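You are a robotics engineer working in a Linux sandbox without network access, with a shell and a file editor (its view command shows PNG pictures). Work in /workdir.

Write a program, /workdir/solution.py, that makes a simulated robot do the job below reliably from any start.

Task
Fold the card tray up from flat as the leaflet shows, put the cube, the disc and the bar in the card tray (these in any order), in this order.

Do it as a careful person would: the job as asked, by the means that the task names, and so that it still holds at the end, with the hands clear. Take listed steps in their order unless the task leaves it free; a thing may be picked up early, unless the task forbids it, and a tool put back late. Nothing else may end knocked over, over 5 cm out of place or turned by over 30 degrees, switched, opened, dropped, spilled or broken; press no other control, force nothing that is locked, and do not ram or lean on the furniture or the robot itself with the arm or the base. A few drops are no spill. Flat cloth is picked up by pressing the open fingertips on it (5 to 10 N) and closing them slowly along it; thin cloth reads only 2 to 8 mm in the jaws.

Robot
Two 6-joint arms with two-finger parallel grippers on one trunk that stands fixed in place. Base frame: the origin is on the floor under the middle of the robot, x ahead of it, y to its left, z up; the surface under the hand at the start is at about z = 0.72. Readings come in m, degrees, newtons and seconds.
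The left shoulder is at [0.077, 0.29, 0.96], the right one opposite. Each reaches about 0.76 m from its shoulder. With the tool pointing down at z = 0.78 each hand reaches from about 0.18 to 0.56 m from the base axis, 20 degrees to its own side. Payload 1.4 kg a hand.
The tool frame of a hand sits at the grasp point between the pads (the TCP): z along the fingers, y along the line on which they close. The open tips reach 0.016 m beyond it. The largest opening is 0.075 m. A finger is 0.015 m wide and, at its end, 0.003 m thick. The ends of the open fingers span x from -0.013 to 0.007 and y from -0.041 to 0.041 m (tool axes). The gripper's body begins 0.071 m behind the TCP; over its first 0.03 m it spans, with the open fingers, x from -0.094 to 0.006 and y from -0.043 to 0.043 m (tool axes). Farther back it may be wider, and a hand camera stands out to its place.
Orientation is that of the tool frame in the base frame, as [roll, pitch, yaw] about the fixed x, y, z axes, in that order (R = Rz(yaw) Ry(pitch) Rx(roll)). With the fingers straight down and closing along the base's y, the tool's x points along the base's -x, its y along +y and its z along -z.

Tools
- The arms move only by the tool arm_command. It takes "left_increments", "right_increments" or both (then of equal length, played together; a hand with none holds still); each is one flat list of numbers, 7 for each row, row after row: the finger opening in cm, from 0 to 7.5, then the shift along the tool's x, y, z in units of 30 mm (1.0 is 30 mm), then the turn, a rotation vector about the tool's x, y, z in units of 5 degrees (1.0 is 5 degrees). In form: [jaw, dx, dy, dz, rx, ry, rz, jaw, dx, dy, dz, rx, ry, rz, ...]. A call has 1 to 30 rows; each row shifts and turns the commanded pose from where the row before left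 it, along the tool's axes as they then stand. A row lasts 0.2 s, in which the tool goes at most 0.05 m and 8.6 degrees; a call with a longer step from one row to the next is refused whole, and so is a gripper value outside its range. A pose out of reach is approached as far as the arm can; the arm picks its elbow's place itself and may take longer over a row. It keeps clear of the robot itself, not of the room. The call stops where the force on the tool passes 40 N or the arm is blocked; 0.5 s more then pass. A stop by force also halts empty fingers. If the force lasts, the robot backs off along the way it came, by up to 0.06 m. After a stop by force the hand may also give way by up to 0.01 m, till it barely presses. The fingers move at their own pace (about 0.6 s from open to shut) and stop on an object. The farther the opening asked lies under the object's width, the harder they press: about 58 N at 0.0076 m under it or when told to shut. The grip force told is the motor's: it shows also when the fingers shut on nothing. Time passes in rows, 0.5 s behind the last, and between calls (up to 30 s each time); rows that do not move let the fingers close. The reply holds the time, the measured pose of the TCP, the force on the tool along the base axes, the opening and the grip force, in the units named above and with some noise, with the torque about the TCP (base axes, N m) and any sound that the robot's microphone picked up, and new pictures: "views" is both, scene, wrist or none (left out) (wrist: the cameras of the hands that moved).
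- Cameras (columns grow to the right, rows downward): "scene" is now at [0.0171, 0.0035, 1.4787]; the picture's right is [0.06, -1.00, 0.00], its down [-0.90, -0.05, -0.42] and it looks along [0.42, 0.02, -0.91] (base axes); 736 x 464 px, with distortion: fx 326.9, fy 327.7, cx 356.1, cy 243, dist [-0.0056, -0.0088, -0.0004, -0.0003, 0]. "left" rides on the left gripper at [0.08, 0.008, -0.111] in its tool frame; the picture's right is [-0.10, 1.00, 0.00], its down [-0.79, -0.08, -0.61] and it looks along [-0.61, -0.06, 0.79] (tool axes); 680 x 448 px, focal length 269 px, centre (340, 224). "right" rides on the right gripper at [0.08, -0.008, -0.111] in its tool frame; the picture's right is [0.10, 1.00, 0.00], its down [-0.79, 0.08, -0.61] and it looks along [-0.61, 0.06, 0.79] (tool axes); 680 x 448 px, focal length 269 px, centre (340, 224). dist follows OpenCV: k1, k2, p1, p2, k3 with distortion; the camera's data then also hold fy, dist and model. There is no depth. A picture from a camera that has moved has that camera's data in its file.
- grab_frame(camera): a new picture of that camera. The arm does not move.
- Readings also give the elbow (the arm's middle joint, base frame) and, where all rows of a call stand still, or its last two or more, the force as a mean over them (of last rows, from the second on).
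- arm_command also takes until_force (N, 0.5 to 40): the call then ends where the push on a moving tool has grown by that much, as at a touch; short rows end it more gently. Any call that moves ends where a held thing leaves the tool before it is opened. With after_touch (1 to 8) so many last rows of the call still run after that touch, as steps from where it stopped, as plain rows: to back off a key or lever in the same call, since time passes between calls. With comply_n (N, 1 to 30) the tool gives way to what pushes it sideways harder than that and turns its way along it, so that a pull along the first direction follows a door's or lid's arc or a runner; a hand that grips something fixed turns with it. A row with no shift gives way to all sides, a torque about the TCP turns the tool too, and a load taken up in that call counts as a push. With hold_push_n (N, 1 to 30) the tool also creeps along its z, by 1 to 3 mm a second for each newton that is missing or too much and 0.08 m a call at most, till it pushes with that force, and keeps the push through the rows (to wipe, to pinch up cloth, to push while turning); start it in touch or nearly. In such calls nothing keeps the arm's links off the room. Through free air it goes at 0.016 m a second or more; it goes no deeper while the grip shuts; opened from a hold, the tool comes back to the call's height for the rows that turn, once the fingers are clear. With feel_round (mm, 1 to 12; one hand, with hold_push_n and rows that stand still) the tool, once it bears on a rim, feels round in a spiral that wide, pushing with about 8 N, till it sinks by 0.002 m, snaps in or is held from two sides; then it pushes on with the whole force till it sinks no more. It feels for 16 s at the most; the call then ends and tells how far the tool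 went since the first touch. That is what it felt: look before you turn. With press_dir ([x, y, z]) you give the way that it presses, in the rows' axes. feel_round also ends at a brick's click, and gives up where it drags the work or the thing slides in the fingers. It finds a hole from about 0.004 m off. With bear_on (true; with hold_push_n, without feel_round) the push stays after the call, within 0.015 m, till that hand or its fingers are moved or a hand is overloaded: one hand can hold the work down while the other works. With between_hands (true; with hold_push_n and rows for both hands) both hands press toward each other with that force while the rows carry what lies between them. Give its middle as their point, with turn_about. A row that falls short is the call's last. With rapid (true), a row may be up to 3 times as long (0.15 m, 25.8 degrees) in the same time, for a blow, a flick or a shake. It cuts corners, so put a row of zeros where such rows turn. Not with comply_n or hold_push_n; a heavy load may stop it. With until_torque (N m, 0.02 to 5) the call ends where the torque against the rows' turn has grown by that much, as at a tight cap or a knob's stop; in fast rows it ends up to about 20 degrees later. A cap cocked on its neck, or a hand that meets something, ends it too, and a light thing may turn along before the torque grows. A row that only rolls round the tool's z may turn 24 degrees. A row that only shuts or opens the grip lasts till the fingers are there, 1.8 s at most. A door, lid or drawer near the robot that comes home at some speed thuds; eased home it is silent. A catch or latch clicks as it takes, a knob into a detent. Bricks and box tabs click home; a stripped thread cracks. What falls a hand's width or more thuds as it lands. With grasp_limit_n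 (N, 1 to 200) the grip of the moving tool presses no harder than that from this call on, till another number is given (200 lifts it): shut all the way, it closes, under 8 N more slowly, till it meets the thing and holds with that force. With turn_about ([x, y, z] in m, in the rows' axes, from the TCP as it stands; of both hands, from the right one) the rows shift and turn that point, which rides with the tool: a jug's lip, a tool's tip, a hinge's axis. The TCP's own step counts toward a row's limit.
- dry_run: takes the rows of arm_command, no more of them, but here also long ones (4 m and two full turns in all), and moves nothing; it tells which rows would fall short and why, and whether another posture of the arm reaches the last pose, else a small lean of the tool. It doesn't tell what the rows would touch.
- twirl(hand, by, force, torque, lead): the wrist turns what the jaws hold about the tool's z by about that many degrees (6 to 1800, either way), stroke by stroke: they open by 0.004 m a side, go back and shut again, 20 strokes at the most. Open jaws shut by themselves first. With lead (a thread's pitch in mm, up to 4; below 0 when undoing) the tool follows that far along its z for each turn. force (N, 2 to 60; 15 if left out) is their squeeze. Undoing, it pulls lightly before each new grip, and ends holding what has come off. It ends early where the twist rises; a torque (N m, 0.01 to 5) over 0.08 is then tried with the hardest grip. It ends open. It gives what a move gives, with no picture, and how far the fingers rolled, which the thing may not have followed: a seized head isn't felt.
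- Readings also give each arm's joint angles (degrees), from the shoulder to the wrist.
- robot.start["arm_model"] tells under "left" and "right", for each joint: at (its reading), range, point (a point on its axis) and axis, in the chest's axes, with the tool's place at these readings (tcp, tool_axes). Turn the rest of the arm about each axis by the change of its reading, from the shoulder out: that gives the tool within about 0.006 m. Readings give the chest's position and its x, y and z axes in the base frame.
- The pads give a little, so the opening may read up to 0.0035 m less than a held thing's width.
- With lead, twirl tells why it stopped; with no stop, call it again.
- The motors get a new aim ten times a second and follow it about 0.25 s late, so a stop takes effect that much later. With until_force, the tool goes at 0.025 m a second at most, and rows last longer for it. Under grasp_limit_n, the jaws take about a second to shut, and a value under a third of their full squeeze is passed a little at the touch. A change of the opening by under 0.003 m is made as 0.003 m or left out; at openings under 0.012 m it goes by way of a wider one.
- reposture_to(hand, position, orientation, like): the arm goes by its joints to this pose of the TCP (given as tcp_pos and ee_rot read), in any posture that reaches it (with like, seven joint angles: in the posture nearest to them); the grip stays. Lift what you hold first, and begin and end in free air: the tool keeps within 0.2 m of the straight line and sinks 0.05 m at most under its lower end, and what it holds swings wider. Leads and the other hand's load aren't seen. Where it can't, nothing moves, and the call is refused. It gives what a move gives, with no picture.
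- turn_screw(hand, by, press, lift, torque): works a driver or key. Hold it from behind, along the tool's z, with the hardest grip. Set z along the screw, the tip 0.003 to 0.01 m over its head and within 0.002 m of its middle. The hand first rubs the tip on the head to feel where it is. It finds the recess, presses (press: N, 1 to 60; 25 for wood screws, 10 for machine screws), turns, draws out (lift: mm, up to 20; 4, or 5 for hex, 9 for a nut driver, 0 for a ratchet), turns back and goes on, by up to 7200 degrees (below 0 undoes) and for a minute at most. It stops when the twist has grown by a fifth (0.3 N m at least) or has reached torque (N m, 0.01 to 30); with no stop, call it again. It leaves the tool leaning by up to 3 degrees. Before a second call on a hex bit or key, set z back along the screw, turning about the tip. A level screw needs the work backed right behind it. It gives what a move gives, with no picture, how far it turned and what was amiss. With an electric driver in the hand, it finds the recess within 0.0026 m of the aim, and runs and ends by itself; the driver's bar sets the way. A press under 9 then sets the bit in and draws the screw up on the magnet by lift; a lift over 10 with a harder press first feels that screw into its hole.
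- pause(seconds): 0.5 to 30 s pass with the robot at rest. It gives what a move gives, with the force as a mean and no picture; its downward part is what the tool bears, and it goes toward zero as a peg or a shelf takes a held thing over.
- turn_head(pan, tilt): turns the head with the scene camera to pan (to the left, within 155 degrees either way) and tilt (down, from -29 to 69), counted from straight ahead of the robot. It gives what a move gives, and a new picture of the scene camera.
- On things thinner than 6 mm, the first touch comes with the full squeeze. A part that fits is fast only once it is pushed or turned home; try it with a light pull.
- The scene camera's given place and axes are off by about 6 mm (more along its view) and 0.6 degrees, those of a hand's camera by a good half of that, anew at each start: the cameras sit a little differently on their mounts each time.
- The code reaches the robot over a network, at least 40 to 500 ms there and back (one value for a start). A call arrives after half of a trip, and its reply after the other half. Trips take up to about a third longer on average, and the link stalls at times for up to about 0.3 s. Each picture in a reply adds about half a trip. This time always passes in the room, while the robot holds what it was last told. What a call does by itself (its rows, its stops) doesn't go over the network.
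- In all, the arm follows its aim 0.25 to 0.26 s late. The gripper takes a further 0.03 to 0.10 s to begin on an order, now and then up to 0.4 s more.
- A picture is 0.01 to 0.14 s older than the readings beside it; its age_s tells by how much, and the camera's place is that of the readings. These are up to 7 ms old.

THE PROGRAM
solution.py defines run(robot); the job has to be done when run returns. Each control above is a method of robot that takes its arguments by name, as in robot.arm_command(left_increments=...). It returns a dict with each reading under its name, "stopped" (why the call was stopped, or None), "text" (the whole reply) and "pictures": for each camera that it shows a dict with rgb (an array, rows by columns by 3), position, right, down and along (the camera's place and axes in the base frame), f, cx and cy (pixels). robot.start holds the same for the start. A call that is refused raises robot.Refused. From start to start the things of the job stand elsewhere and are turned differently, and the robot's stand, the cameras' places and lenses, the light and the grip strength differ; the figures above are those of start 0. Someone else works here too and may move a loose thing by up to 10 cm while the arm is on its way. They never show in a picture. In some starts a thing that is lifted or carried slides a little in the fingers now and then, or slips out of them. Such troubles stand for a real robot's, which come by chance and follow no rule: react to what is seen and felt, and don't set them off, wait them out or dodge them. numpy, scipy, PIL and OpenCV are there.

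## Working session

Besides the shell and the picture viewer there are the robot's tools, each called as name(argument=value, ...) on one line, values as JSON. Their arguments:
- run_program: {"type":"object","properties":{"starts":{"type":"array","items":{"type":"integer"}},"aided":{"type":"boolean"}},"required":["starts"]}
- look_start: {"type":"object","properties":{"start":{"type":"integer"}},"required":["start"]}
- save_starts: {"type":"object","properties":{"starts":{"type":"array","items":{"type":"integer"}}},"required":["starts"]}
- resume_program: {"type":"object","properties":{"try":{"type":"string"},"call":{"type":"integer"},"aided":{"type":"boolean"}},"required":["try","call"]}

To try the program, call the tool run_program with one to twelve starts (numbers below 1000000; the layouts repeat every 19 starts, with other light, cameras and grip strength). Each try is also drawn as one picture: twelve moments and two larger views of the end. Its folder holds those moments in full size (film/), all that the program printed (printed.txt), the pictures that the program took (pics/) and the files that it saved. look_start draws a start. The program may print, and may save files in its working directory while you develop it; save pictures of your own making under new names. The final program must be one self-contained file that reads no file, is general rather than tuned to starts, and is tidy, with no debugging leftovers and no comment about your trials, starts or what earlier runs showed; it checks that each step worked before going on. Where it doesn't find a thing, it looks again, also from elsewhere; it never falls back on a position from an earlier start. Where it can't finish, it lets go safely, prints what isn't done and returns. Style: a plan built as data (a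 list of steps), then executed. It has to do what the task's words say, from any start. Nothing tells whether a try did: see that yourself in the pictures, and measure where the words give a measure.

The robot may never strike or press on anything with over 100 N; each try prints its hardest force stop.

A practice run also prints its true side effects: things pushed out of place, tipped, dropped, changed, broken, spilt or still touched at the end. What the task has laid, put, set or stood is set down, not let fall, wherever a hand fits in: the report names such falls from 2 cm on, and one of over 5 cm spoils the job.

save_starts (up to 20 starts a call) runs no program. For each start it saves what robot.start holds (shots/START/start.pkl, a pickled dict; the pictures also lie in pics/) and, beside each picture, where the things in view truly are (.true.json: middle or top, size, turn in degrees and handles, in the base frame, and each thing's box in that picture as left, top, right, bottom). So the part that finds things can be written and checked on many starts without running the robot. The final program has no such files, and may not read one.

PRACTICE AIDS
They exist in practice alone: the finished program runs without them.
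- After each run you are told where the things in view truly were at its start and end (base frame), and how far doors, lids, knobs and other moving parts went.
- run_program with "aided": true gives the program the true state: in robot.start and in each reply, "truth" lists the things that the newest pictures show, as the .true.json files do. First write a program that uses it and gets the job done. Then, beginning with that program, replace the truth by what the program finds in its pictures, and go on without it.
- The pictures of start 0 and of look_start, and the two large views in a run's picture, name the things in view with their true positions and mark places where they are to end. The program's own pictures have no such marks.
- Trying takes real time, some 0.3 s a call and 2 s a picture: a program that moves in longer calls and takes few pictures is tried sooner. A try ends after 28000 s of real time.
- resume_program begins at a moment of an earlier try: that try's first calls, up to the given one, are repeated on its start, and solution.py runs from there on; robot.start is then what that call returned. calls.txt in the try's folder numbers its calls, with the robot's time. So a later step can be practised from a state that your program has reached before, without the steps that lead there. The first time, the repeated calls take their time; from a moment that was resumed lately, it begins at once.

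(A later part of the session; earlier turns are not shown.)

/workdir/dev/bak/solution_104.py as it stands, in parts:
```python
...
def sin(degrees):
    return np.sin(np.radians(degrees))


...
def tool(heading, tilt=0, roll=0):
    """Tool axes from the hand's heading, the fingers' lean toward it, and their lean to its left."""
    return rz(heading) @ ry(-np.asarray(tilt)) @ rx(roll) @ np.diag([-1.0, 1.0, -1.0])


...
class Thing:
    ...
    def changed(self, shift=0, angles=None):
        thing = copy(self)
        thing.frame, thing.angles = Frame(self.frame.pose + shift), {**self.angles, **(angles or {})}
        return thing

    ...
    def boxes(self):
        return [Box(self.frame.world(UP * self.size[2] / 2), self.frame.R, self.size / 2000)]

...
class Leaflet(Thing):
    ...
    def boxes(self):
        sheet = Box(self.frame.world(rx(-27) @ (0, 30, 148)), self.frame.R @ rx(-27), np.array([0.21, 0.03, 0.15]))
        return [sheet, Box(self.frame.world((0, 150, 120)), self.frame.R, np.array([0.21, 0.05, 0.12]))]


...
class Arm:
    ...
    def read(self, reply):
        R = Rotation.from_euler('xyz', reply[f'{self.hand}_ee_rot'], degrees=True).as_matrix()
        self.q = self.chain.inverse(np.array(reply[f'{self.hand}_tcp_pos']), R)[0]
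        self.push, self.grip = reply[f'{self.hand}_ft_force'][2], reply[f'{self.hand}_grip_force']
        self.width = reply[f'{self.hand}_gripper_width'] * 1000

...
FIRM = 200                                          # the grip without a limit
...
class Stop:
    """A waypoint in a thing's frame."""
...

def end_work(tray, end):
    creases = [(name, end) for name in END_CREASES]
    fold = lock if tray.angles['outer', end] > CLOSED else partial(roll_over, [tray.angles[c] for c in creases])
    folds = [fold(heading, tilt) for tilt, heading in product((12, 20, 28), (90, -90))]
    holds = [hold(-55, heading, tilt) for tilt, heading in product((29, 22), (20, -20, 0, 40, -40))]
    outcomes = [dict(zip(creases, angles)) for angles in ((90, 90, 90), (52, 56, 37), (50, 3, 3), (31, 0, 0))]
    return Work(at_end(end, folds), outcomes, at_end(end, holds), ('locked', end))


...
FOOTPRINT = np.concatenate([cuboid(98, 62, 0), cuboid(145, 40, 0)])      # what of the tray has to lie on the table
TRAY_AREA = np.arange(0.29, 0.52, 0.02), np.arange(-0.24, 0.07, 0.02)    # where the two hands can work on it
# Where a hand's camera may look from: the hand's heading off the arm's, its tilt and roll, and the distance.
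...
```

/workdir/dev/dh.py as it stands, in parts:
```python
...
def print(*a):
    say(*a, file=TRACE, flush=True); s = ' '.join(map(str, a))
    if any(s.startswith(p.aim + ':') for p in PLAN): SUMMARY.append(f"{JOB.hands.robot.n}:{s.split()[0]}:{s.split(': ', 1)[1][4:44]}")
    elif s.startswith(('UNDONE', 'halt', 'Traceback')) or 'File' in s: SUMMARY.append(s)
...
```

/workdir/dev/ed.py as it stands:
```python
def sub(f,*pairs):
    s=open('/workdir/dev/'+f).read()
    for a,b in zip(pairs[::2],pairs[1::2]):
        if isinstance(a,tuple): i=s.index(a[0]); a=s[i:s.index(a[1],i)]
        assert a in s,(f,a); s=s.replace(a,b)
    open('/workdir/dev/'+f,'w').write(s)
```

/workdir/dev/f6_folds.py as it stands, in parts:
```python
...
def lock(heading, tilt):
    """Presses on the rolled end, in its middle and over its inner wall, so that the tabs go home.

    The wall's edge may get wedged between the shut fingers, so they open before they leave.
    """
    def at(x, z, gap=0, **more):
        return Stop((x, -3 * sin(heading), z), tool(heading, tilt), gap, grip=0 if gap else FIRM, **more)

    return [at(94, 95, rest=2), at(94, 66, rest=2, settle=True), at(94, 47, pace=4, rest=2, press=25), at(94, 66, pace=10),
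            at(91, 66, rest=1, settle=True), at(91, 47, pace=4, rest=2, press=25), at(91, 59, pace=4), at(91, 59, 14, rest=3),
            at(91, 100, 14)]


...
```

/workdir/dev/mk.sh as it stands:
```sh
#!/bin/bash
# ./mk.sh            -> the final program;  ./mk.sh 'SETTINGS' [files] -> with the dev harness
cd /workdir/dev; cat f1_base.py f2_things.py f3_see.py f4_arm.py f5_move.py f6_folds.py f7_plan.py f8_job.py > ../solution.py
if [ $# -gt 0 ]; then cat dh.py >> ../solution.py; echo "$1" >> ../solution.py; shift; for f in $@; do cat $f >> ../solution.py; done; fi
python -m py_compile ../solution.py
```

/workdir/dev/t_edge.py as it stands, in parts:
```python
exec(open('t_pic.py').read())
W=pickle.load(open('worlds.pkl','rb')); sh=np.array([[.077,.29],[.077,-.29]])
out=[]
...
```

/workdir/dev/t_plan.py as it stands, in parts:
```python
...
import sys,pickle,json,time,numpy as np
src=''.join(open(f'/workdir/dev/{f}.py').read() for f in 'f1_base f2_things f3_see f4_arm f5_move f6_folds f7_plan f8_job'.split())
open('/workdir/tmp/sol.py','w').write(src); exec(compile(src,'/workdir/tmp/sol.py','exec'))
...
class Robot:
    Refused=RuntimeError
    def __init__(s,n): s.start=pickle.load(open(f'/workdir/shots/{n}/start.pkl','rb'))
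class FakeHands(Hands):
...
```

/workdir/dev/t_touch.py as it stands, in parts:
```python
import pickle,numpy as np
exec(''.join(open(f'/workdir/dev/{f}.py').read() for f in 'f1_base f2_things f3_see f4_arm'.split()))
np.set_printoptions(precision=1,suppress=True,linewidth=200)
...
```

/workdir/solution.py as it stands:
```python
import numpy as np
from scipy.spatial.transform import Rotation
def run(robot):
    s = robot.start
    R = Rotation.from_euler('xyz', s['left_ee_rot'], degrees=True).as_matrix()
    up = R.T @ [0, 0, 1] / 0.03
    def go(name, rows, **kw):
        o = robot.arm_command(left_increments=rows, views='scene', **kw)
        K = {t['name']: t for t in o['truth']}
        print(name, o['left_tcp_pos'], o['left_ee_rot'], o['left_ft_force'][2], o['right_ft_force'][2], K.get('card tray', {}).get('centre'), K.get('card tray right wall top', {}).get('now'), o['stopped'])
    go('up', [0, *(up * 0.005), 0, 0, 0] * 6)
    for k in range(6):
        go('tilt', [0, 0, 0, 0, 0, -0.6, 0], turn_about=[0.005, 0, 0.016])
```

```bash
cd /workdir/dev; cat t_mc.py | head -40; nproc; python - <<'E'
from ed import sub
sub('f6_folds.py', '''    The wall's edge may get wedged between the shut fingers, so they open before they leave.
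    """
    def at(x, z, gap=0, **more):
        return Stop((x, -3 * sin(heading), z), tool(heading, tilt), gap, grip=0 if gap else FIRM, **more)
''', '''    A fingertip may get wedged in the crease, so the hand rocks it loose under a light pull before it leaves.
    """
    def at(x, z, rock=0, **more):
        return Stop((x, -3 * sin(heading), z), tool(heading, tilt + rock), 0, grip=FIRM, **more)
''', '''at(91, 59, pace=4), at(91, 59, 14, rest=3),
            at(91, 100, 14)]''', '''at(91, 69, pace=6, rest=2),
            at(91, 72, 13, pace=6, rest=3), at(91, 100, 6)]''')
E
awk 'length>130' f[1-8]_*.py; cat f[1-8]_*.py | diff - bak/solution_104.py
```

```text
"""dev: python t_mc.py a b [step] -> the plan in noisy random worlds"""
exec(open('/workdir/dev/t_plan.py').read().split("PLAN[0].act,")[0].replace("open('/workdir/tmp/sol.py','w').write(src); ",""))
U=np.array([[1,1],[1,-1]])/2**.5
CORNER=[np.array([(np.array(WORLDS[n]['table'])@U[0]).max(),(np.array(WORLDS[n]['table'])@U[1]).min()]) for n in range(19)]
def world(seed):
    rng=np.random.default_rng(seed); sh=np.array([[.077,.29],[.077,-.29]])
    reach=max(norm(WORLDS[n][k.name][:2]-sh).min() for n in range(19) for k in PARTS)
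    while True:
        c=CORNER[rng.integers(19)]+rng.normal(size=2)*0.005
        def pick(key,n=None,s=0.015,t=5):
            n=rng.integers(19) if n is None else n; p=np.array(WORLDS[n][key],float)
            return np.r_[p[:2]+(c-CORNER[n])@U+rng.normal(size=2)*s,p[2]+rng.normal()*t]
        n=rng.integers(19); w=dict(leaflet=pick('leaflet',n),tray=pick('tray',n if rng.random()<0.5 else None))
        if not(0.285<w['tray'][0]<0.46 and -0.23<w['tray'][1]<-0.02): continue
        P=grid(np.arange(-1.2,0.001,0.01),np.arange(0,0.7,0.01)); P=(P+c)@U; tray=Tray(w['tray']); leaf=Leaflet(w['leaflet'])
        true=Table(P); cloud=tray.frame.world(tray.cloud())
        if true.inside(cloud).min()<-25 or clearance(cloud,leaf.boxes())<8: continue
        P=P[(P[:,0]>0.195)&(P[:,1]>-0.61)]; P3=np.c_[P,np.full(len(P),TABLE)]
        w['table']=P[np.min([b.distance(P3) for b in tray.boxes()],0)>0.006]; w['true']=P; boxes=tray.boxes()+leaf.boxes()
        for k in PARTS:
            for _ in range(30):
                p=pick(rng.choice(['cube','disc','bar']),s=0.02,t=180); part=k(p); pts=part.frame.world(part.cloud())
                if true.inside(pts).min()>15 and clearance(pts,boxes)>35 and norm(p[:2]-sh).min()<reach: w[k.name]=p; boxes=boxes+part.boxes(); break
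        if all(k.name in w for k in PARTS): return w
class NoisyJob(FakeJob):
    def __init__(s,seed):
        FakeJob.__init__(s,seed%19); s.w=world(seed) if seed>=19*10 else dict(WORLDS[seed%19]); s.rng=np.random.default_rng(seed); s.seed=seed
        s.w['leaflet']=s.w['leaflet']+s.rng.normal(size=3)*(0.004,0.004,1.5)
    def look(s,arms=(),outcomes=({},)):
        o=dict(outcomes[0]); r=s.rng; c=next(iter(o),None); d=r.normal(size=3)*(0.0015,0.0015,0.6)
        if c and c[0]=='wall':
            d[:2]+=s.tray.frame.R[:2,1]*c[1]*(0.004 if o[c]<57 else 0.008 if o[c]<80 else 0.005); o[c]+=r.normal()*(4 if o[c]<57 else 1.5)
            if o[c]>80: s.tray=s.tray.changed(0,{('ear',e,c[1]):-8 for e in SIGNS if ('ear',e,c[1]) not in s.tray.marks})
        s.tray=s.tray.changed(d*(3 if c and len(o)==1 and c[0]=='outer' else 1)); FakeJob.look(s,arms,[o])
        if 'true' in s.w and hasattr(Table,'joined'):
            P=s.w['true']; P3=np.c_[P,np.full(len(P),TABLE)]; s.table=s.table.joined(Table(P[np.min([b.distance(P3) for b in s.tray.boxes()],0)>0.006]))
def state(job): return dict(table=job.table.points()[:,:2],leaflet=job.leaflet.frame.pose,tray=(job.tray.frame.pose,job.tray.angles,job.tray.marks),parts={k.name:p.frame.pose for k,p in job.parts.items()},placed=[k.name for k in job.placed])
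def stuck(seed):
    job=NoisyJob(seed); d=pickle.load(open(f'/workdir/tmp/mc_{seed}.pkl','rb'))
    job.table,job.leaflet,job.tray=Table(d['table']),Leaflet(d['leaflet']),Tray(*d['tray'][:2]).marked(*d['tray'][2]); job.calibrated=True
2
1123,1128c1123,1125
<     """Presses on the rolled end, in its middle and over its inner wall, so that the tabs go home.
< 
<     A fingertip may get wedged in the crease, so the hand rocks it loose under a light pull before it leaves.
<     """
<     def at(x, z, rock=0, **more):
<         return Stop((x, -3 * sin(heading), z), tool(heading, tilt + rock), 0, grip=FIRM, **more)
---
>     """Presses on the rolled end, in its middle and over its inner wall, so that the tabs go home."""
>     def at(x, z, **more):
>         return Stop((x, -3 * sin(heading), z), tool(heading, tilt), 0, grip=FIRM, **more)
1131,1132c1128
<             at(91, 66, rest=1, settle=True), at(91, 47, pace=4, rest=2, press=25), at(91, 69, pace=6, rest=2),
<             at(91, 72, 13, pace=6, rest=3), at(91, 100, 6)]
---
>             at(91, 66, rest=1, settle=True), at(91, 47, pace=4, rest=2, press=25), at(91, 100)]
```

```bash
cd /workdir/dev; cat > t_lock.py <<'E'
import pickle,sys,numpy as np
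def load(src):
    g={}; exec(src,g); return g
old=load(open('bak/solution_104.py').read())
new=load(''.join(open(f'/workdir/dev/{f}.py').read() for f in 'f1_base f2_things f3_see f4_arm f5_move f6_folds f7_plan f8_job'.split()))
W=pickle.load(open('worlds.pkl','rb'))
class Robot:
    Refused=RuntimeError
    def __init__(s,n): s.start=pickle.load(open(f'/workdir/shots/{n}/start.pkl','rb'))
for n in (0,17):
  res=[]
  for g in (old,new):
    job=g['Job'](Robot(n)); tray=g['Tray']((0.4,-0.1,0)).changed(0,{('wall',1):88,('wall',-1):88,('outer',1):30})
    poses=g['grid'](*g['TRAY_AREA'],np.arange(0,360,10)); boxes=g['Leaflet'](W[n]['leaflet']).boxes()
    res.append([g['choose'](job.arms,g['end_work'](t,1),poses,boxes,m) for t in (tray,tray.changed(0,{('outer',1):90})) for m in (3,10)])
  for a,b in zip(*res): print(n,(a[:,0]>=0).sum(),(b[:,0]>=0).sum(),'changed way',((a!=b).any(1)&(b[:,0]>=0)).sum(), np.bincount(a[:,0]+1), np.bincount(b[:,0]+1))
E
time python t_lock.py
```

```text
0 1636 1575 changed way 22 [5276  516  662   92  154   75  137] [5337  483  642   90  158   73  129]
0 1182 1164 changed way 16 [5730  367  397   89  143   68  118] [5748  361  405   84  138   62  114]
0 4429 4184 changed way 194 [2483 2319 1171  216  249  225  249] [2728 2098 1172  220  255  205  234]
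0 3925 3668 changed way 122 [2987 1897 1080  238  276  201  233] [3244 1711 1080  220  264  179  214]
17 2028 1976 changed way 35 [4884  859  683   91  168   77  150] [4936  823  667   90  174   76  146]
17 1577 1573 changed way 35 [5335  689  426  103  158   62  139] [5339  682  440  101  154   61  135]
17 4629 4413 changed way 233 [2283 2453 1183  228  261  242  262] [2499 2248 1187  241  271  215  251]
17 4123 3891 changed way 151 [2789 2033 1095  249  292  199  255] [3021 1858 1105  237  280  176  235]
real	3m55.390s
user	3m37.928s
sys	0m17.150s
```

```bash
cd /workdir/dev; ./mk.sh; cp ../solution.py bak/solution_117.py; tail -3 ../solution.py
```

```text
def run(robot):
    undone = carry_out(Job(robot), PLAN)
    print('Not done: ' + '; '.join(step.aim for step in undone) if undone else 'The tray is folded and holds the three parts.')
```

run_program(starts=[162,163,164,165,166,167,168,169,170,171,172,173])

```text
start 162: the program ran to its end; ended at 1634 s after 558 calls; force stops 0; side effects: none; picture: runs/117_start162/film.png
truly, at the start (base frame, m): card tray middle [0.384, -0.102, 0.721], turned -132.0 degrees; cube middle [0.686, -0.085, 0.736], turned 31.0 degrees; card tray inside top [0.387, -0.105, 0.723], turned -132.0 degrees; disc middle [0.667, 0.176, 0.73], turned -100.0 degrees; bar middle [0.578, 0.118, 0.729], turned -167.0 degrees; card tray right outer wall middle [0.3, -0.195, 0.721], turned to 0.0 degrees (shut 90.0, open 0.0); card tray right wall top middle [0.28, -0.217, 0.721], turned to 0.0 degrees (shut 90.0, open 0.0); card tray right front ear middle [0.238, -0.135, 0.721], turned to 0.0 degrees (shut 90.0, open 0.0); card tray right inner wall middle [0.261, -0.239, 0.721], turned to 0.0 degrees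 (shut 90.0, open 0.0); card tray front wall middle [0.319, -0.043, 0.721], turned to 0.0 degrees (shut 90.0, open 0.0); card tray right back ear middle [0.367, -0.251, 0.721], turned to 0.0 degrees (shut 90.0, open 0.0); card tray back wall middle [0.45, -0.161, 0.721], turned to 0.0 degrees (shut 90.0, open 0.0); card tray left outer wall middle [0.468, -0.009, 0.721], turned to 0.0 degrees (shut 90.0, open 0.0); card tray left front ear middle [0.402, 0.047, 0.721], turned to 0.0 degrees (shut 90.0, open 0.0); card tray left back ear middle [0.53, -0.07, 0.721], turned to 0.0 degrees (shut 90.0, open 0.0); card tray left wall top middle [0.488, 0.013, 0.721], turned to 0.0 degrees (shut 90.0, open 0.0)
truly, at the end (base frame, m): card tray middle [0.388, -0.144, 0.721], turned 78.0 degrees; cube middle [0.379, -0.19, 0.739], turned -57.0 degrees; card tray inside top [0.385, -0.143, 0.723], turned 78.0 degrees; disc middle [0.406, -0.093, 0.733], turned -110.0 degrees; bar middle [0.391, -0.142, 0.732], turned -118.0 degrees; black air hose middle [0.182, -0.456, 0.724]; black hose plug middle [0.084, -0.357, 0.727], turned -135.0 degrees; card tray left wall top middle [0.369, -0.237, 0.774], turned to 92.6 degrees (shut 90.0, open 0.0); red air hose middle [0.149, -0.489, 0.724]; card tray left outer wall middle [0.368, -0.24, 0.748], turned to 89.5 degrees (shut 90.0, open 0.0); red hose plug middle [0.044, -0.384, 0.727], turned -135.0 degrees; card tray left inner wall middle [0.37, -0.233, 0.748], turned to 86.6 degrees (shut 90.0, open 0.0); yellow air hose middle [0.116, -0.521, 0.724]; black hose plug middle [0.28, -0.553, 0.727], turned 45.0 degrees; card tray left front ear middle [0.403, -0.244, 0.747], turned to 89.5 degrees (shut 90.0, open 0.0);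 yellow hose plug middle [0.011, -0.417, 0.727], turned -135.0 degrees
truly, parts that move: card tray right outer wall turns from 90 (shut) to 0 (open) degrees: 0 at the start, -0.1 to 90.5 on the way, 89.5 at the end; card tray right wall top turns from 90 (shut) to 0 (open) degrees: 0 at the start, 0 to 93.8 on the way, 92.2 at the end; card tray right front ear turns from 90 (shut) to 0 (open) degrees: 0 at the start, -14.4 to 152.3 on the way, 89.5 at the end; card tray right inner wall turns from 90 (shut) to 0 (open) degrees: 0 at the start, 0 to 110.3 on the way, 87 at the end; card tray front wall turns from 90 (shut) to 0 (open) degrees: 0 at the start, 0 to 143.3 on the way, 89.4 at the end; card tray right back ear turns from 90 (shut) to 0 (open) degrees: 0 at the start, -19.9 to 150.9 on the way, 89.5 at the end; card tray back wall turns from 90 (shut) to 0 (open) degrees: 0 at the start, 0 to 145.2 on the way, 89.5 at the end; card tray left outer wall turns from 90 (shut) to 0 (open) degrees: 0 at the start, -0.1 to 90.5 on the way, 89.5 at the end
The tray is folded and holds the three parts.

start 163: the program ran to its end; ended at 1586 s after 519 calls; force stops 0; side effects: none; picture: runs/117_start163/film.png
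truly, at the start (base frame, m): card tray middle [0.292, -0.041, 0.721], turned -131.0 degrees; cube middle [0.522, 0.077, 0.736], turned 147.0 degrees; card tray inside top [0.295, -0.044, 0.723], turned -131.0 degrees; disc middle [0.678, 0.117, 0.73], turned 105.0 degrees; bar middle [0.479, 0.188, 0.729], turned -76.0 degrees; card tray back wall middle [0.358, -0.1, 0.721], turned to 0.0 degrees (shut 90.0, open 0.0); card tray right back ear middle [0.276, -0.19, 0.721], turned to 0.0 degrees (shut 90.0, open 0.0); card tray left back ear middle [0.438, -0.007, 0.721], turned to 0.0 degrees (shut 90.0, open 0.0); leaflet middle [0.574, -0.24, 0.853], turned -133.0 degrees; card tray right outer wall middle [0.209, -0.135, 0.721], turned to 0.0 degrees (shut 90.0, open 0.0); card tray left outer wall middle [0.375, 0.052, 0.721], turned to 0.0 degrees (shut 90.0, open 0.0); card tray right wall top middle [0.189, -0.157, 0.721], turned to 0.0 degrees (shut 90.0, open 0.0); card tray left wall top middle [0.394, 0.075, 0.721], turned to 0.0 degrees (shut 90.0, open 0.0); card tray front wall middle [0.226, 0.017, 0.721], turned to 0.0 degrees (shut 90.0, open 0.0); card tray right inner wall middle [0.17, -0.179, 0.721], turned to 0.0 degrees (shut 90.0, open 0.0); card tray left front ear middle [0.308, 0.108, 0.721], turned to 0.0 degrees (shut 90.0, open 0.0)
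truly, at the end (base frame, m): card tray middle [0.381, -0.01, 0.721], turned 79.0 degrees; cube middle [0.37, -0.054, 0.739], turned 170.0 degrees; card tray inside top [0.377, -0.009, 0.723], turned 79.0 degrees; disc middle [0.402, 0.038, 0.733], turned 90.0 degrees; bar middle [0.38, -0.006, 0.732], turned -101.0 degrees; black hose plug middle [0.174, -0.518, 0.727], turned 45.0 degrees; black air hose middle [0.076, -0.421, 0.724]; card tray right wall top middle [0.399, 0.084, 0.774], turned to 92.2 degrees (shut 90.0, open 0.0); red hose plug middle [0.148, -0.558, 0.727], turned 45.0 degrees; red air hose middle [0.043, -0.453, 0.724]; card tray right outer wall middle [0.4, 0.087, 0.748], turned to 89.5 degrees (shut 90.0, open 0.0); card tray right inner wall middle [0.398, 0.08, 0.748], turned to 87.0 degrees (shut 90.0, open 0.0); yellow hose plug middle [0.115, -0.592, 0.727], turned 45.0 degrees; yellow air hose middle [0.01, -0.486, 0.724]; card tray back wall middle [0.321, 0.001, 0.748], turned to 90.6 degrees (shut 90.0, open 0.0); card tray left wall top middle [0.364, -0.103, 0.774], turned to 92.6 degrees (shut 90.0, open 0.0)
truly, parts that move: card tray back wall turns from 90 (shut) to 0 (open) degrees: 0 at the start, 0 to 145.5 on the way, 90.6 at the end; card tray right back ear turns from 90 (shut) to 0 (open) degrees: 0 at the start, -20.8 to 151.7 on the way, 89.5 at the end; card tray left back ear turns from 90 (shut) to 0 (open) degrees: 0 at the start, -20.8 to 151.5 on the way, 89.5 at the end; card tray right outer wall turns from 90 (shut) to 0 (open) degrees: 0 at the start, -0.1 to 90.5 on the way, 89.5 at the end; card tray left outer wall turns from 90 (shut) to 0 (open) degrees: 0 at the start, -0.1 to 90.5 on the way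, 89.5 at the end; card tray right wall top turns from 90 (shut) to 0 (open) degrees: 0 at the start, -0.1 to 93.8 on the way, 92.2 at the end; card tray left wall top turns from 90 (shut) to 0 (open) degrees: 0 at the start, -0.1 to 93.9 on the way, 92.6 at the end; card tray front wall turns from 90 (shut) to 0 (open) degrees: 0 at the start, 0 to 143.8 on the way, 89.4 at the end
swing the ears in: the left hand does not hold what it should
The tray is folded and holds the three parts.

start 164: the program ran to its end; ended at 2166 s after 683 calls; force stops 4, the hardest at 40 N; side effects: none; picture: runs/117_start164/film.png
truly, at the start (base frame, m): card tray middle [0.323, -0.147, 0.721], turned -164.0 degrees; cube middle [0.542, 0.105, 0.736], turned 125.0 degrees; card tray inside top [0.324, -0.151, 0.723], turned -164.0 degrees; disc middle [0.644, -0.122, 0.73], turned 100.0 degrees; bar middle [0.735, -0.018, 0.729], turned -149.0 degrees; card tray back wall middle [0.347, -0.232, 0.721], turned to 0.0 degrees (shut 90.0, open 0.0); card tray left back ear middle [0.464, -0.197, 0.721], turned to 0.0 degrees (shut 90.0, open 0.0); card tray left front ear middle [0.417, -0.03, 0.721], turned to 0.0 degrees (shut 90.0, open 0.0); card tray front wall middle [0.299, -0.062, 0.721], turned to 0.0 degrees (shut 90.0, open 0.0); card tray left outer wall middle [0.443, -0.113, 0.721], turned to 0.0 degrees (shut 90.0, open 0.0); leaflet middle [0.585, -0.424, 0.853], turned -137.0 degrees; card tray left wall top middle [0.472, -0.105, 0.721], turned to 0.0 degrees (shut 90.0, open 0.0); card tray right back ear middle [0.229, -0.263, 0.721], turned to 0.0 degrees (shut 90.0, open 0.0); card tray left inner wall middle [0.5, -0.097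, 0.721], turned to 0.0 degrees (shut 90.0, open 0.0); card tray right outer wall middle [0.203, -0.181, 0.721], turned to 0.0 degrees (shut 90.0, open 0.0); card tray right front ear middle [0.182, -0.096, 0.721], turned to 0.0 degrees (shut 90.0, open 0.0)
truly, at the end (base frame, m): card tray middle [0.366, -0.076, 0.721], turned -114.0 degrees; cube middle [0.385, -0.032, 0.739], turned 157.0 degrees; card tray inside top [0.37, -0.078, 0.723], turned -114.0 degrees; disc middle [0.34, -0.114, 0.733], turned 89.0 degrees; bar middle [0.762, -0.008, 0.729], turned -169.0 degrees; card tray right wall top middle [0.327, -0.163, 0.774], turned to 91.8 degrees (shut 90.0, open 0.0); black air hose middle [0.076, -0.491, 0.724]; card tray right outer wall middle [0.326, -0.166, 0.748], turned to 89.5 degrees (shut 90.0, open 0.0); card tray right inner wall middle [0.329, -0.16, 0.748], turned to 87.4 degrees (shut 90.0, open 0.0); black hose plug middle [0.174, -0.589, 0.727], turned 45.0 degrees; red air hose middle [0.043, -0.524, 0.724]; red hose plug middle [0.148, -0.629, 0.727], turned 45.0 degrees; card tray left wall top middle [0.405, 0.011, 0.774], turned to 92.5 degrees (shut 90.0, open 0.0); yellow air hose middle [0.01, -0.557, 0.724]; card tray left outer wall middle [0.406, 0.014, 0.748], turned to 89.5 degrees (shut 90.0, open 0.0); card tray left inner wall middle [0.403, 0.007, 0.748], turned to 86.7 degrees (shut 90.0, open 0.0)
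truly, parts that move: card tray back wall turns from 90 (shut) to 0 (open) degrees: 0 at the start, 0 to 145.2 on the way, 89 at the end; card tray left back ear turns from 90 (shut) to 0 (open) degrees: 0 at the start, -19.9 to 152.1 on the way, 89.5 at the end; card tray left front ear turns from 90 (shut) to 0 (open) degrees: 0 at the start, -21.2 to 151.1 on the way, 89.5 at the end; card tray front wall turns from 90 (shut) to 0 (open) degrees: 0 at the start, 0 to 145.6 on the way, 89.4 at the end; card tray left outer wall turns from 90 (shut) to 0 (open) degrees: 0 at the start, -0.1 to 90.5 on the way, 89.5 at the end; card tray left wall top turns from 90 (shut) to 0 (open) degrees: 0 at the start, -0.1 to 93.9 on the way, 92.5 at the end; card tray right back ear turns from 90 (shut) to 0 (open) degrees: 0 at the start, -19.9 to 152.1 on the way, 89.5 at the end; card tray left inner wall turns from 90 (shut) to 0 (open) degrees: 0 at the start, 0 to 110.3 on the way, 86.7 at the end
put the bar in the tray: the left hand does not hold what it should
put the bar in the tray: the left hand does not hold what it should
put the bar in the tray: the right arm was held up: stopped in row 23 (right hand): the arm was blocked; the commanded pose is now the measured one
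put the bar in the tray: the bar is not to be seen
put the bar in the tray: the bar cannot be reached
put the bar in the tray: the right arm was held up: stopped in row 22 (right hand): the force on the tool passed its limit at 40 N (the readings are from after the stop); the commanded pose is now the measured one
put the bar in the tray: the bar cannot be reached
put the bar in the tray: the bar is not to be seen
put the bar in the tray: the right arm was held up: stopped in row 23 (right hand): the force on the tool passed its limit at 40 N (the readings are from after the stop); the commanded pose is now the measured one
put the bar in the tray: the bar cannot be reached
put the bar in the tray: the bar cannot be reached
put the bar in the tray: the bar cannot be reached
see that all three lie in the tray: the bar cannot be reached
see that all three lie in the tray: the bar cannot be reached
see that all three lie in the tray: the bar cannot be reached
see that all three lie in the tray: the bar cannot be reached
see that all three lie in the tray: the bar cannot be reached
see that all three lie in the tray: the bar cannot be reached
Not done: see that all three lie in the tray

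start 165: the program ran to its end; ended at 1469 s after 489 calls; force stops 1, the hardest at 40 N; side effects: none; picture: runs/117_start165/film.png
truly, at the start (base frame, m): card tray middle [0.358, -0.118, 0.721], turned -133.0 degrees; cube middle [0.568, 0.022, 0.736], turned -164.0 degrees; card tray inside top [0.361, -0.121, 0.723], turned -133.0 degrees; disc middle [0.504, 0.112, 0.73], turned -119.0 degrees; bar middle [0.638, 0.109, 0.729], turned -79.0 degrees; card tray front wall middle [0.293, -0.058, 0.721], turned to 0.0 degrees (shut 90.0, open 0.0); card tray right outer wall middle [0.273, -0.21, 0.721], turned to 0.0 degrees (shut 90.0, open 0.0); card tray right front ear middle [0.212, -0.149, 0.721], turned to 0.0 degrees (shut 90.0, open 0.0); card tray right wall top middle [0.253, -0.232, 0.721], turned to 0.0 degrees (shut 90.0, open 0.0); card tray left front ear middle [0.377, 0.03, 0.721], turned to 0.0 degrees (shut 90.0, open 0.0); card tray back wall middle [0.423, -0.178, 0.721], turned to 0.0 degrees (shut 90.0, open 0.0); card tray right back ear middle [0.339, -0.267, 0.721], turned to 0.0 degrees (shut 90.0, open 0.0); card tray right inner wall middle [0.233, -0.254, 0.721], turned to 0.0 degrees (shut 90.0, open 0.0); card tray left outer wall middle [0.443, -0.026, 0.721], turned to 0.0 degrees (shut 90.0, open 0.0); card tray left wall top middle [0.463, -0.004, 0.721], turned to 0.0 degrees (shut 90.0, open 0.0); card tray left back ear middle [0.505, -0.087, 0.721], turned to 0.0 degrees (shut 90.0, open 0.0)
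truly, at the end (base frame, m): card tray middle [0.372, -0.1, 0.721], turned -91.0 degrees; cube middle [0.368, -0.145, 0.739], turned -151.0 degrees; card tray inside top [0.376, -0.1, 0.723], turned -91.0 degrees; disc middle [0.384, -0.046, 0.733], turned -130.0 degrees; bar middle [0.37, -0.095, 0.732], turned -92.0 degrees; black air hose middle [0.111, -0.456, 0.724]; black hose plug middle [0.21, -0.553, 0.727], turned 45.0 degrees; red air hose middle [0.079, -0.489, 0.724]; card tray right wall top middle [0.37, -0.195, 0.774], turned to 92.4 degrees (shut 90.0, open 0.0); card tray right front ear middle [0.336, -0.194, 0.746], turned to 89.5 degrees (shut 90.0, open 0.0); card tray right outer wall middle [0.37, -0.198, 0.748], turned to 89.5 degrees (shut 90.0, open 0.0); red hose plug middle [0.184, -0.594, 0.727], turned 45.0 degrees; card tray right inner wall middle [0.37, -0.191, 0.748], turned to 86.8 degrees (shut 90.0, open 0.0); yellow air hose middle [0.046, -0.521, 0.724]; yellow hose plug middle [0.15, -0.627, 0.727], turned 45.0 degrees; card tray left wall top middle [0.374, -0.005, 0.774], turned to 92.5 degrees (shut 90.0, open 0.0)
truly, parts that move: card tray front wall turns from 90 (shut) to 0 (open) degrees: 0 at the start, 0 to 145.4 on the way, 90.6 at the end; card tray right outer wall turns from 90 (shut) to 0 (open) degrees: 0 at the start, -0.1 to 90.5 on the way, 89.5 at the end; card tray right front ear turns from 90 (shut) to 0 (open) degrees: 0 at the start, -20.4 to 153.4 on the way, 89.5 at the end; card tray right wall top turns from 90 (shut) to 0 (open) degrees: 0 at the start, 0 to 93.9 on the way, 92.4 at the end; card tray left front ear turns from 90 (shut) to 0 (open) degrees: 0 at the start, -20.4 to 152.1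 on the way, 89.5 at the end; card tray back wall turns from 90 (shut) to 0 (open) degrees: 0 at the start, 0 to 144.5 on the way, 89.4 at the end; card tray right back ear turns from 90 (shut) to 0 (open) degrees: 0 at the start, -18.2 to 151.9 on the way, 89.5 at the end; card tray right inner wall turns from 90 (shut) to 0 (open) degrees: 0 at the start, 0 to 111.2 on the way, 86.8 at the end
stand the long walls up: the right arm was held up: stopped in row 1 (right hand): the force on the tool passed its limit at 40 N (the readings are from after the stop); the commanded pose is now the measured one
The tray is folded and holds the three parts.

start 166: the program ran to its end; ended at 1484 s after 502 calls; force stops 0; side effects: none; picture: runs/117_start166/film.png
truly, at the start (base frame, m): card tray middle [0.396, -0.134, 0.721], turned -122.0 degrees; cube middle [0.381, 0.068, 0.736], turned 3.0 degrees; card tray inside top [0.4, -0.136, 0.723], turned -122.0 degrees; disc middle [0.646, 0.028, 0.73], turned -162.0 degrees; bar middle [0.619, -0.156, 0.729], turned -52.0 degrees; card tray left front ear middle [0.387, 0.016, 0.721], turned to 0.0 degrees (shut 90.0, open 0.0); card tray right outer wall middle [0.331, -0.24, 0.721], turned to 0.0 degrees (shut 90.0, open 0.0); card tray right back ear middle [0.406, -0.283, 0.721], turned to 0.0 degrees (shut 90.0, open 0.0); card tray back wall middle [0.471, -0.18, 0.721], turned to 0.0 degrees (shut 90.0, open 0.0); card tray right wall top middle [0.315, -0.265, 0.721], turned to 0.0 degrees (shut 90.0, open 0.0); card tray right inner wall middle [0.299, -0.29, 0.721], turned to 0.0 degrees (shut 90.0, open 0.0); card tray right front ear middle [0.258, -0.192, 0.721], turned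 to 0.0 degrees (shut 90.0, open 0.0); card tray front wall middle [0.322, -0.087, 0.721], turned to 0.0 degrees (shut 90.0, open 0.0); card tray left outer wall middle [0.462, -0.028, 0.721], turned to 0.0 degrees (shut 90.0, open 0.0); card tray left wall top middle [0.478, -0.002, 0.721], turned to 0.0 degrees (shut 90.0, open 0.0); card tray left inner wall middle [0.494, 0.023, 0.721], turned to 0.0 degrees (shut 90.0, open 0.0)
truly, at the end (base frame, m): card tray middle [0.492, -0.041, 0.721], turned -89.0 degrees; cube middle [0.488, 0.001, 0.739], turned 1.0 degrees; card tray inside top [0.496, -0.041, 0.723], turned -89.0 degrees; disc middle [0.496, -0.089, 0.733], turned -157.0 degrees; bar middle [0.494, -0.047, 0.732], turned -75.0 degrees; black hose plug middle [0.139, -0.553, 0.727], turned 45.0 degrees; red hose plug middle [0.113, -0.594, 0.727], turned 45.0 degrees; yellow hose plug middle [0.08, -0.627, 0.727], turned 45.0 degrees; yellow air hose middle [-0.025, -0.521, 0.724]; card tray left wall top middle [0.491, 0.055, 0.774], turned to 92.1 degrees (shut 90.0, open 0.0); card tray left outer wall middle [0.491, 0.058, 0.748], turned to 89.5 degrees (shut 90.0, open 0.0); card tray left inner wall middle [0.491, 0.051, 0.748], turned to 87.1 degrees (shut 90.0, open 0.0); red hose plug middle [-0.097, -0.384, 0.727], turned -135.0 degrees; leaflet middle [0.597, -0.377, 0.853], turned -138.0 degrees; card tray right wall top middle [0.494, -0.136, 0.775], turned to 87.1 degrees (shut 90.0, open 0.0); card tray right outer wall middle [0.494, -0.139, 0.748], turned to 89.5 degrees (shut 90.0, open 0.0)
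truly, parts that move: card tray left front ear turns from 90 (shut) to 0 (open) degrees: 0 at the start, -19.9 to 151.8 on the way, 89.5 at the end; card tray right outer wall turns from 90 (shut) to 0 (open) degrees: 0 at the start, -0.1 to 90.5 on the way, 89.5 at the end; card tray right back ear turns from 90 (shut) to 0 (open) degrees: 0 at the start, -20.7 to 152.4 on the way, 89.5 at the end; card tray back wall turns from 90 (shut) to 0 (open) degrees: 0 at the start, 0 to 145.5 on the way, 89.3 at the end; card tray right wall top turns from 90 (shut) to 0 (open) degrees: 0 at the start, 0 to 88.2 on the way, 87.1 at the end; card tray right inner wall turns from 90 (shut) to 0 (open) degrees: 0 at the start, 0 to 110.5 on the way, 92.1 at the end; card tray right front ear turns from 90 (shut) to 0 (open) degrees: 0 at the start, -19.9 to 151.5 on the way, 89.5 at the end; card tray front wall turns from 90 (shut) to 0 (open) degrees: 0 at the start, 0 to 145.1 on the way, 89.7 at the end
The tray is folded and holds the three parts.

start 167: the program ran to its end; ended at 1568 s after 566 calls; force stops 0; side effects: none; picture: runs/117_start167/film.png
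truly, at the start (base frame, m): card tray middle [0.374, -0.175, 0.721], turned -129.0 degrees; cube middle [0.638, -0.044, 0.736], turned 37.0 degrees; card tray inside top [0.377, -0.177, 0.723], turned -129.0 degrees; disc middle [0.693, 0.094, 0.73], turned -121.0 degrees; bar middle [0.505, 0.056, 0.729], turned 74.0 degrees; card tray front wall middle [0.305, -0.119, 0.721], turned to 0.0 degrees (shut 90.0, open 0.0); card tray right front ear middle [0.23, -0.215, 0.721], turned to 0.0 degrees (shut 90.0, open 0.0); card tray left front ear middle [0.383, -0.025, 0.721], turned to 0.0 degrees (shut 90.0, open 0.0); card tray right outer wall middle [0.295, -0.272, 0.721], turned to 0.0 degrees (shut 90.0, open 0.0); card tray right wall top middle [0.277, -0.295, 0.721], turned to 0.0 degrees (shut 90.0, open 0.0); card tray right inner wall middle [0.258, -0.318, 0.721], turned to 0.0 degrees (shut 90.0, open 0.0); card tray back wall middle [0.443, -0.23, 0.721], turned to 0.0 degrees (shut 90.0, open 0.0); card tray right back ear middle [0.365, -0.324, 0.721], turned to 0.0 degrees (shut 90.0, open 0.0); card tray left outer wall middle [0.452, -0.077, 0.721], turned to 0.0 degrees (shut 90.0, open 0.0); card tray left wall top middle [0.471, -0.054, 0.721], turned to 0.0 degrees (shut 90.0, open 0.0); card tray left inner wall middle [0.49, -0.031, 0.721], turned to 0.0 degrees (shut 90.0, open 0.0)
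truly, at the end (base frame, m): card tray middle [0.389, -0.202, 0.721], turned 101.0 degrees; cube middle [0.381, -0.154, 0.739], turned -14.0 degrees; card tray inside top [0.385, -0.203, 0.723], turned 101.0 degrees; disc middle [0.389, -0.253, 0.733], turned -120.0 degrees; bar middle [0.395, -0.203, 0.732], turned 86.0 degrees; card tray left wall top middle [0.406, -0.296, 0.774], turned to 93.6 degrees (shut 90.0, open 0.0); black air hose middle [0.147, -0.491, 0.724]; card tray back wall middle [0.328, -0.214, 0.748], turned to 90.6 degrees (shut 90.0, open 0.0); card tray left outer wall middle [0.407, -0.299, 0.748], turned to 89.5 degrees (shut 90.0, open 0.0); card tray left inner wall middle [0.406, -0.292, 0.748], turned to 85.6 degrees (shut 90.0, open 0.0); red air hose middle [0.114, -0.524, 0.724]; black hose plug middle [0.245, -0.589, 0.727], turned 45.0 degrees; yellow air hose middle [0.081, -0.557, 0.724]; red hose plug middle [0.219, -0.629, 0.727], turned 45.0 degrees; card tray right wall top middle [0.371, -0.109, 0.774], turned to 92.2 degrees (shut 90.0, open 0.0); card tray front wall middle [0.449, -0.191, 0.748], turned to 89.4 degrees (shut 90.0, open 0.0)
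truly, parts that move: card tray front wall turns from 90 (shut) to 0 (open) degrees: 0 at the start, 0 to 144 on the way, 89.4 at the end; card tray right front ear turns from 90 (shut) to 0 (open) degrees: 0 at the start, -17 to 152.7 on the way, 89.5 at the end; card tray left front ear turns from 90 (shut) to 0 (open) degrees: 0 at the start, -17 to 151 on the way, 89.5 at the end; card tray right outer wall turns from 90 (shut) to 0 (open) degrees: 0 at the start, -0.1 to 90.5 on the way, 89.5 at the end; card tray right wall top turns from 90 (shut) to 0 (open) degrees: 0 at the start, -0.1 to 93.8 on the way, 92.2 at the end; card tray right inner wall turns from 90 (shut) to 0 (open) degrees: 0 at the start, 0 to 110.2 on the way, 87 at the end; card tray back wall turns from 90 (shut) to 0 (open) degrees: 0 at the start, 0 to 144.3 on the way, 90.6 at the end; card tray right back ear turns from 90 (shut) to 0 (open) degrees: 0 at the start, -17.7 to 151.5 on the way, 89.5 at the end
roll the ends over and lock their tabs: the right arm finds no free way
put the cube in the tray: the right arm was held up: stopped in row 12 (right hand): the held thing left the tool; the commanded pose is now the measured one
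The tray is folded and holds the three parts.

start 168: the program ran to its end; ended at 1689 s after 592 calls; force stops 0; side effects: none; picture: runs/117_start168/film.png
truly, at the start (base frame, m): card tray middle [0.449, -0.158, 0.721], turned -158.0 degrees; cube middle [0.55, 0.2, 0.736], turned 175.0 degrees; card tray inside top [0.45, -0.161, 0.723], turned -158.0 degrees; disc middle [0.486, 0.079, 0.73], turned 108.0 degrees; bar middle [0.707, 0.012, 0.729], turned -1.0 degrees; card tray right front ear middle [0.303, -0.122, 0.721], turned to 0.0 degrees (shut 90.0, open 0.0); card tray right outer wall middle [0.332, -0.204, 0.721], turned to 0.0 degrees (shut 90.0, open 0.0); card tray right wall top middle [0.305, -0.215, 0.721], turned to 0.0 degrees (shut 90.0, open 0.0); card tray right inner wall middle [0.277, -0.225, 0.721], turned to 0.0 degrees (shut 90.0, open 0.0); card tray front wall middle [0.416, -0.076, 0.721], turned to 0.0 degrees (shut 90.0, open 0.0); card tray right back ear middle [0.367, -0.283, 0.721], turned to 0.0 degrees (shut 90.0, open 0.0); card tray back wall middle [0.481, -0.24, 0.721], turned to 0.0 degrees (shut 90.0, open 0.0); card tray left front ear middle [0.53, -0.032, 0.721], turned to 0.0 degrees (shut 90.0, open 0.0); card tray left outer wall middle [0.565, -0.112, 0.721], turned to 0.0 degrees (shut 90.0, open 0.0); card tray left wall top middle [0.593, -0.101, 0.721], turned to 0.0 degrees (shut 90.0, open 0.0); card tray left back ear middle [0.594, -0.193, 0.721], turned to 0.0 degrees (shut 90.0, open 0.0)
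truly, at the end (base frame, m): card tray middle [0.369, -0.091, 0.721], turned 93.0 degrees; cube middle [0.37, -0.135, 0.739], turned -177.0 degrees; card tray inside top [0.365, -0.091, 0.723], turned 93.0 degrees; disc middle [0.368, -0.039, 0.733], turned 103.0 degrees; bar middle [0.377, -0.087, 0.732], turned -94.0 degrees; black hose plug middle [0.174, -0.518, 0.727], turned 45.0 degrees; black air hose middle [0.076, -0.421, 0.724]; card tray left wall top middle [0.374, -0.186, 0.774], turned to 92.7 degrees (shut 90.0, open 0.0); red hose plug middle [0.148, -0.558, 0.727], turned 45.0 degrees; red air hose middle [0.043, -0.453, 0.724]; card tray left back ear middle [0.34, -0.188, 0.746], turned to 89.5 degrees (shut 90.0, open 0.0); card tray left outer wall middle [0.374, -0.189, 0.748], turned to 89.5 degrees (shut 90.0, open 0.0); card tray left inner wall middle [0.374, -0.182, 0.748], turned to 86.5 degrees (shut 90.0, open 0.0); yellow air hose middle [0.01, -0.486, 0.724]; yellow hose plug middle [0.115, -0.591, 0.727], turned 45.0 degrees; card tray left front ear middle [0.409, -0.184, 0.747], turned to 89.5 degrees (shut 90.0, open 0.0)
truly, parts that move: card tray right front ear turns from 90 (shut) to 0 (open) degrees: 0 at the start, -14 to 152.1 on the way, 89.5 at the end; card tray right outer wall turns from 90 (shut) to 0 (open) degrees: 0 at the start, -0.9 to 90.5 on the way, 89.5 at the end; card tray right wall top turns from 90 (shut) to 0 (open) degrees: 0 at the start, -0.1 to 93.8 on the way, 92.3 at the end; card tray right inner wall turns from 90 (shut) to 0 (open) degrees: 0 at the start, 0 to 110.9 on the way, 86.9 at the end; card tray front wall turns from 90 (shut) to 0 (open) degrees: 0 at the start, 0 to 143.1 on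 the way, 89.4 at the end; card tray right back ear turns from 90 (shut) to 0 (open) degrees: 0 at the start, -20.4 to 151.2 on the way, 89.5 at the end; card tray back wall turns from 90 (shut) to 0 (open) degrees: 0 at the start, 0 to 145.4 on the way, 90.6 at the end; card tray left front ear turns from 90 (shut) to 0 (open) degrees: 0 at the start, -14 to 152.2 on the way, 89.5 at the end
The tray is folded and holds the three parts.

start 169: the program ran to its end; ended at 1678 s after 561 calls; force stops 0; side effects: none; picture: runs/117_start169/film.png
truly, at the start (base frame, m): card tray middle [0.318, -0.131, 0.721], turned -165.0 degrees; cube middle [0.403, 0.051, 0.736], turned -155.0 degrees; card tray inside top [0.319, -0.135, 0.723], turned -165.0 degrees; disc middle [0.579, -0.029, 0.73], turned 83.0 degrees; bar middle [0.715, 0.043, 0.729], turned -137.0 degrees; card tray back wall middle [0.341, -0.217, 0.721], turned to 0.0 degrees (shut 90.0, open 0.0); card tray front wall middle [0.296, -0.046, 0.721], turned to 0.0 degrees (shut 90.0, open 0.0); card tray right back ear middle [0.222, -0.246, 0.721], turned to 0.0 degrees (shut 90.0, open 0.0); card tray left back ear middle [0.458, -0.184, 0.721], turned to 0.0 degrees (shut 90.0, open 0.0); card tray right outer wall middle [0.197, -0.163, 0.721], turned to 0.0 degrees (shut 90.0, open 0.0); card tray right front ear middle [0.178, -0.078, 0.721], turned to 0.0 degrees (shut 90.0, open 0.0); card tray left front ear middle [0.414, -0.017, 0.721], turned to 0.0 degrees (shut 90.0, open 0.0); card tray right wall top middle [0.169, -0.171, 0.721], turned to 0.0 degrees (shut 90.0, open 0.0); card tray left outer wall middle [0.439, -0.1, 0.721], turned to 0.0 degrees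 (shut 90.0, open 0.0); card tray right inner wall middle [0.14, -0.178, 0.721], turned to 0.0 degrees (shut 90.0, open 0.0); card tray left wall top middle [0.468, -0.092, 0.721], turned to 0.0 degrees (shut 90.0, open 0.0)
truly, at the end (base frame, m): card tray middle [0.338, -0.227, 0.721], turned 97.0 degrees; cube middle [0.328, -0.182, 0.739], turned -172.0 degrees; card tray inside top [0.334, -0.228, 0.723], turned 97.0 degrees; disc middle [0.341, -0.277, 0.733], turned 37.0 degrees; bar middle [0.343, -0.226, 0.732], turned -103.0 degrees; card tray left wall top middle [0.35, -0.322, 0.774], turned to 93.4 degrees (shut 90.0, open 0.0); card tray left outer wall middle [0.35, -0.325, 0.748], turned to 89.5 degrees (shut 90.0, open 0.0); card tray left inner wall middle [0.349, -0.318, 0.748], turned to 85.8 degrees (shut 90.0, open 0.0); card tray back wall middle [0.277, -0.235, 0.748], turned to 90.0 degrees (shut 90.0, open 0.0); black air hose middle [0.076, -0.491, 0.724]; card tray front wall middle [0.399, -0.22, 0.748], turned to 89.4 degrees (shut 90.0, open 0.0); black hose plug middle [0.174, -0.589, 0.727], turned 45.0 degrees; card tray right wall top middle [0.327, -0.133, 0.774], turned to 92.3 degrees (shut 90.0, open 0.0); red air hose middle [0.043, -0.524, 0.724]; card tray right inner wall middle [0.327, -0.137, 0.748], turned to 86.9 degrees (shut 90.0, open 0.0); card tray right outer wall middle [0.326, -0.13, 0.748], turned to 89.5 degrees (shut 90.0, open 0.0)
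truly, parts that move: card tray back wall turns from 90 (shut) to 0 (open) degrees: 0 at the start, 0 to 145 on the way, 90 at the end; card tray front wall turns from 90 (shut) to 0 (open) degrees: 0 at the start, 0 to 145.9 on the way, 89.4 at the end; card tray right back ear turns from 90 (shut) to 0 (open) degrees: 0 at the start, -19.5 to 151.6 on the way, 89.5 at the end; card tray left back ear turns from 90 (shut) to 0 (open) degrees: 0 at the start, -19.5 to 152.4 on the way, 89.5 at the end; card tray right outer wall turns from 90 (shut) to 0 (open) degrees: 0 at the start, -0.1 to 90.5 on the way, 89.5 at the end; card tray right front ear turns from 90 (shut) to 0 (open) degrees: 0 at the start, -22 to 153 on the way, 89.5 at the end; card tray left front ear turns from 90 (shut) to 0 (open) degrees: 0 at the start, -22 to 151.8 on the way, 89.5 at the end; card tray right wall top turns from 90 (shut) to 0 (open) degrees: 0 at the start, -0.1 to 93.8 on the way, 92.3 at the end
roll the ends over and lock their tabs: the right arm finds no free way
put the bar in the tray: the left hand does not hold what it should
The tray is folded and holds the three parts.

start 170: the program ran to its end; ended at 1740 s after 600 calls; force stops 0; side effects: none; picture: runs/117_start170/film.png
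truly, at the start (base frame, m): card tray middle [0.455, -0.091, 0.721], turned -166.0 degrees; cube middle [0.688, 0.019, 0.736], turned 19.0 degrees; card tray inside top [0.456, -0.095, 0.723], turned -166.0 degrees; disc middle [0.667, 0.118, 0.73], turned 31.0 degrees; bar middle [0.632, 0.239, 0.729], turned -3.0 degrees; card tray right back ear middle [0.356, -0.204, 0.721], turned to 0.0 degrees (shut 90.0, open 0.0); card tray right outer wall middle [0.333, -0.12, 0.721], turned to 0.0 degrees (shut 90.0, open 0.0); card tray right wall top middle [0.304, -0.127, 0.721], turned to 0.0 degrees (shut 90.0, open 0.0); card tray right inner wall middle [0.276, -0.134, 0.721], turned to 0.0 degrees (shut 90.0, open 0.0); card tray back wall middle [0.475, -0.177, 0.721], turned to 0.0 degrees (shut 90.0, open 0.0); card tray right front ear middle [0.316, -0.035, 0.721], turned to 0.0 degrees (shut 90.0, open 0.0); card tray front wall middle [0.434, -0.005, 0.721], turned to 0.0 degrees (shut 90.0, open 0.0); card tray left back ear middle [0.594, -0.147, 0.721], turned to 0.0 degrees (shut 90.0, open 0.0); card tray left outer wall middle [0.576, -0.062, 0.721], turned to 0.0 degrees (shut 90.0, open 0.0); black air hose middle [0.182, -0.385, 0.724]; card tray left front ear middle [0.553, 0.022, 0.721], turned to 0.0 degrees (shut 90.0, open 0.0)
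truly, at the end (base frame, m): card tray middle [0.429, -0.056, 0.721], turned -95.0 degrees; cube middle [0.431, -0.104, 0.739], turned -50.0 degrees; card tray inside top [0.433, -0.057, 0.723], turned -95.0 degrees; disc middle [0.447, -0.003, 0.733], turned 16.0 degrees; bar middle [0.438, -0.054, 0.732], turned -87.0 degrees; black air hose middle [0.182, -0.385, 0.724]; red air hose middle [0.149, -0.418, 0.724]; black hose plug middle [0.28, -0.483, 0.727], turned 45.0 degrees; yellow air hose middle [0.116, -0.451, 0.724]; red hose plug middle [0.254, -0.523, 0.727], turned 45.0 degrees; yellow hose plug middle [0.221, -0.556, 0.727], turned 45.0 degrees; card tray right wall top middle [0.421, -0.151, 0.774], turned to 92.2 degrees (shut 90.0, open 0.0); card tray left wall top middle [0.438, 0.038, 0.774], turned to 92.5 degrees (shut 90.0, open 0.0); card tray right outer wall middle [0.42, -0.155, 0.748], turned to 89.5 degrees (shut 90.0, open 0.0); card tray left outer wall middle [0.438, 0.042, 0.748], turned to 89.5 degrees (shut 90.0, open 0.0); card tray right inner wall middle [0.421, -0.148, 0.748], turned to 87.0 degrees (shut 90.0, open 0.0)
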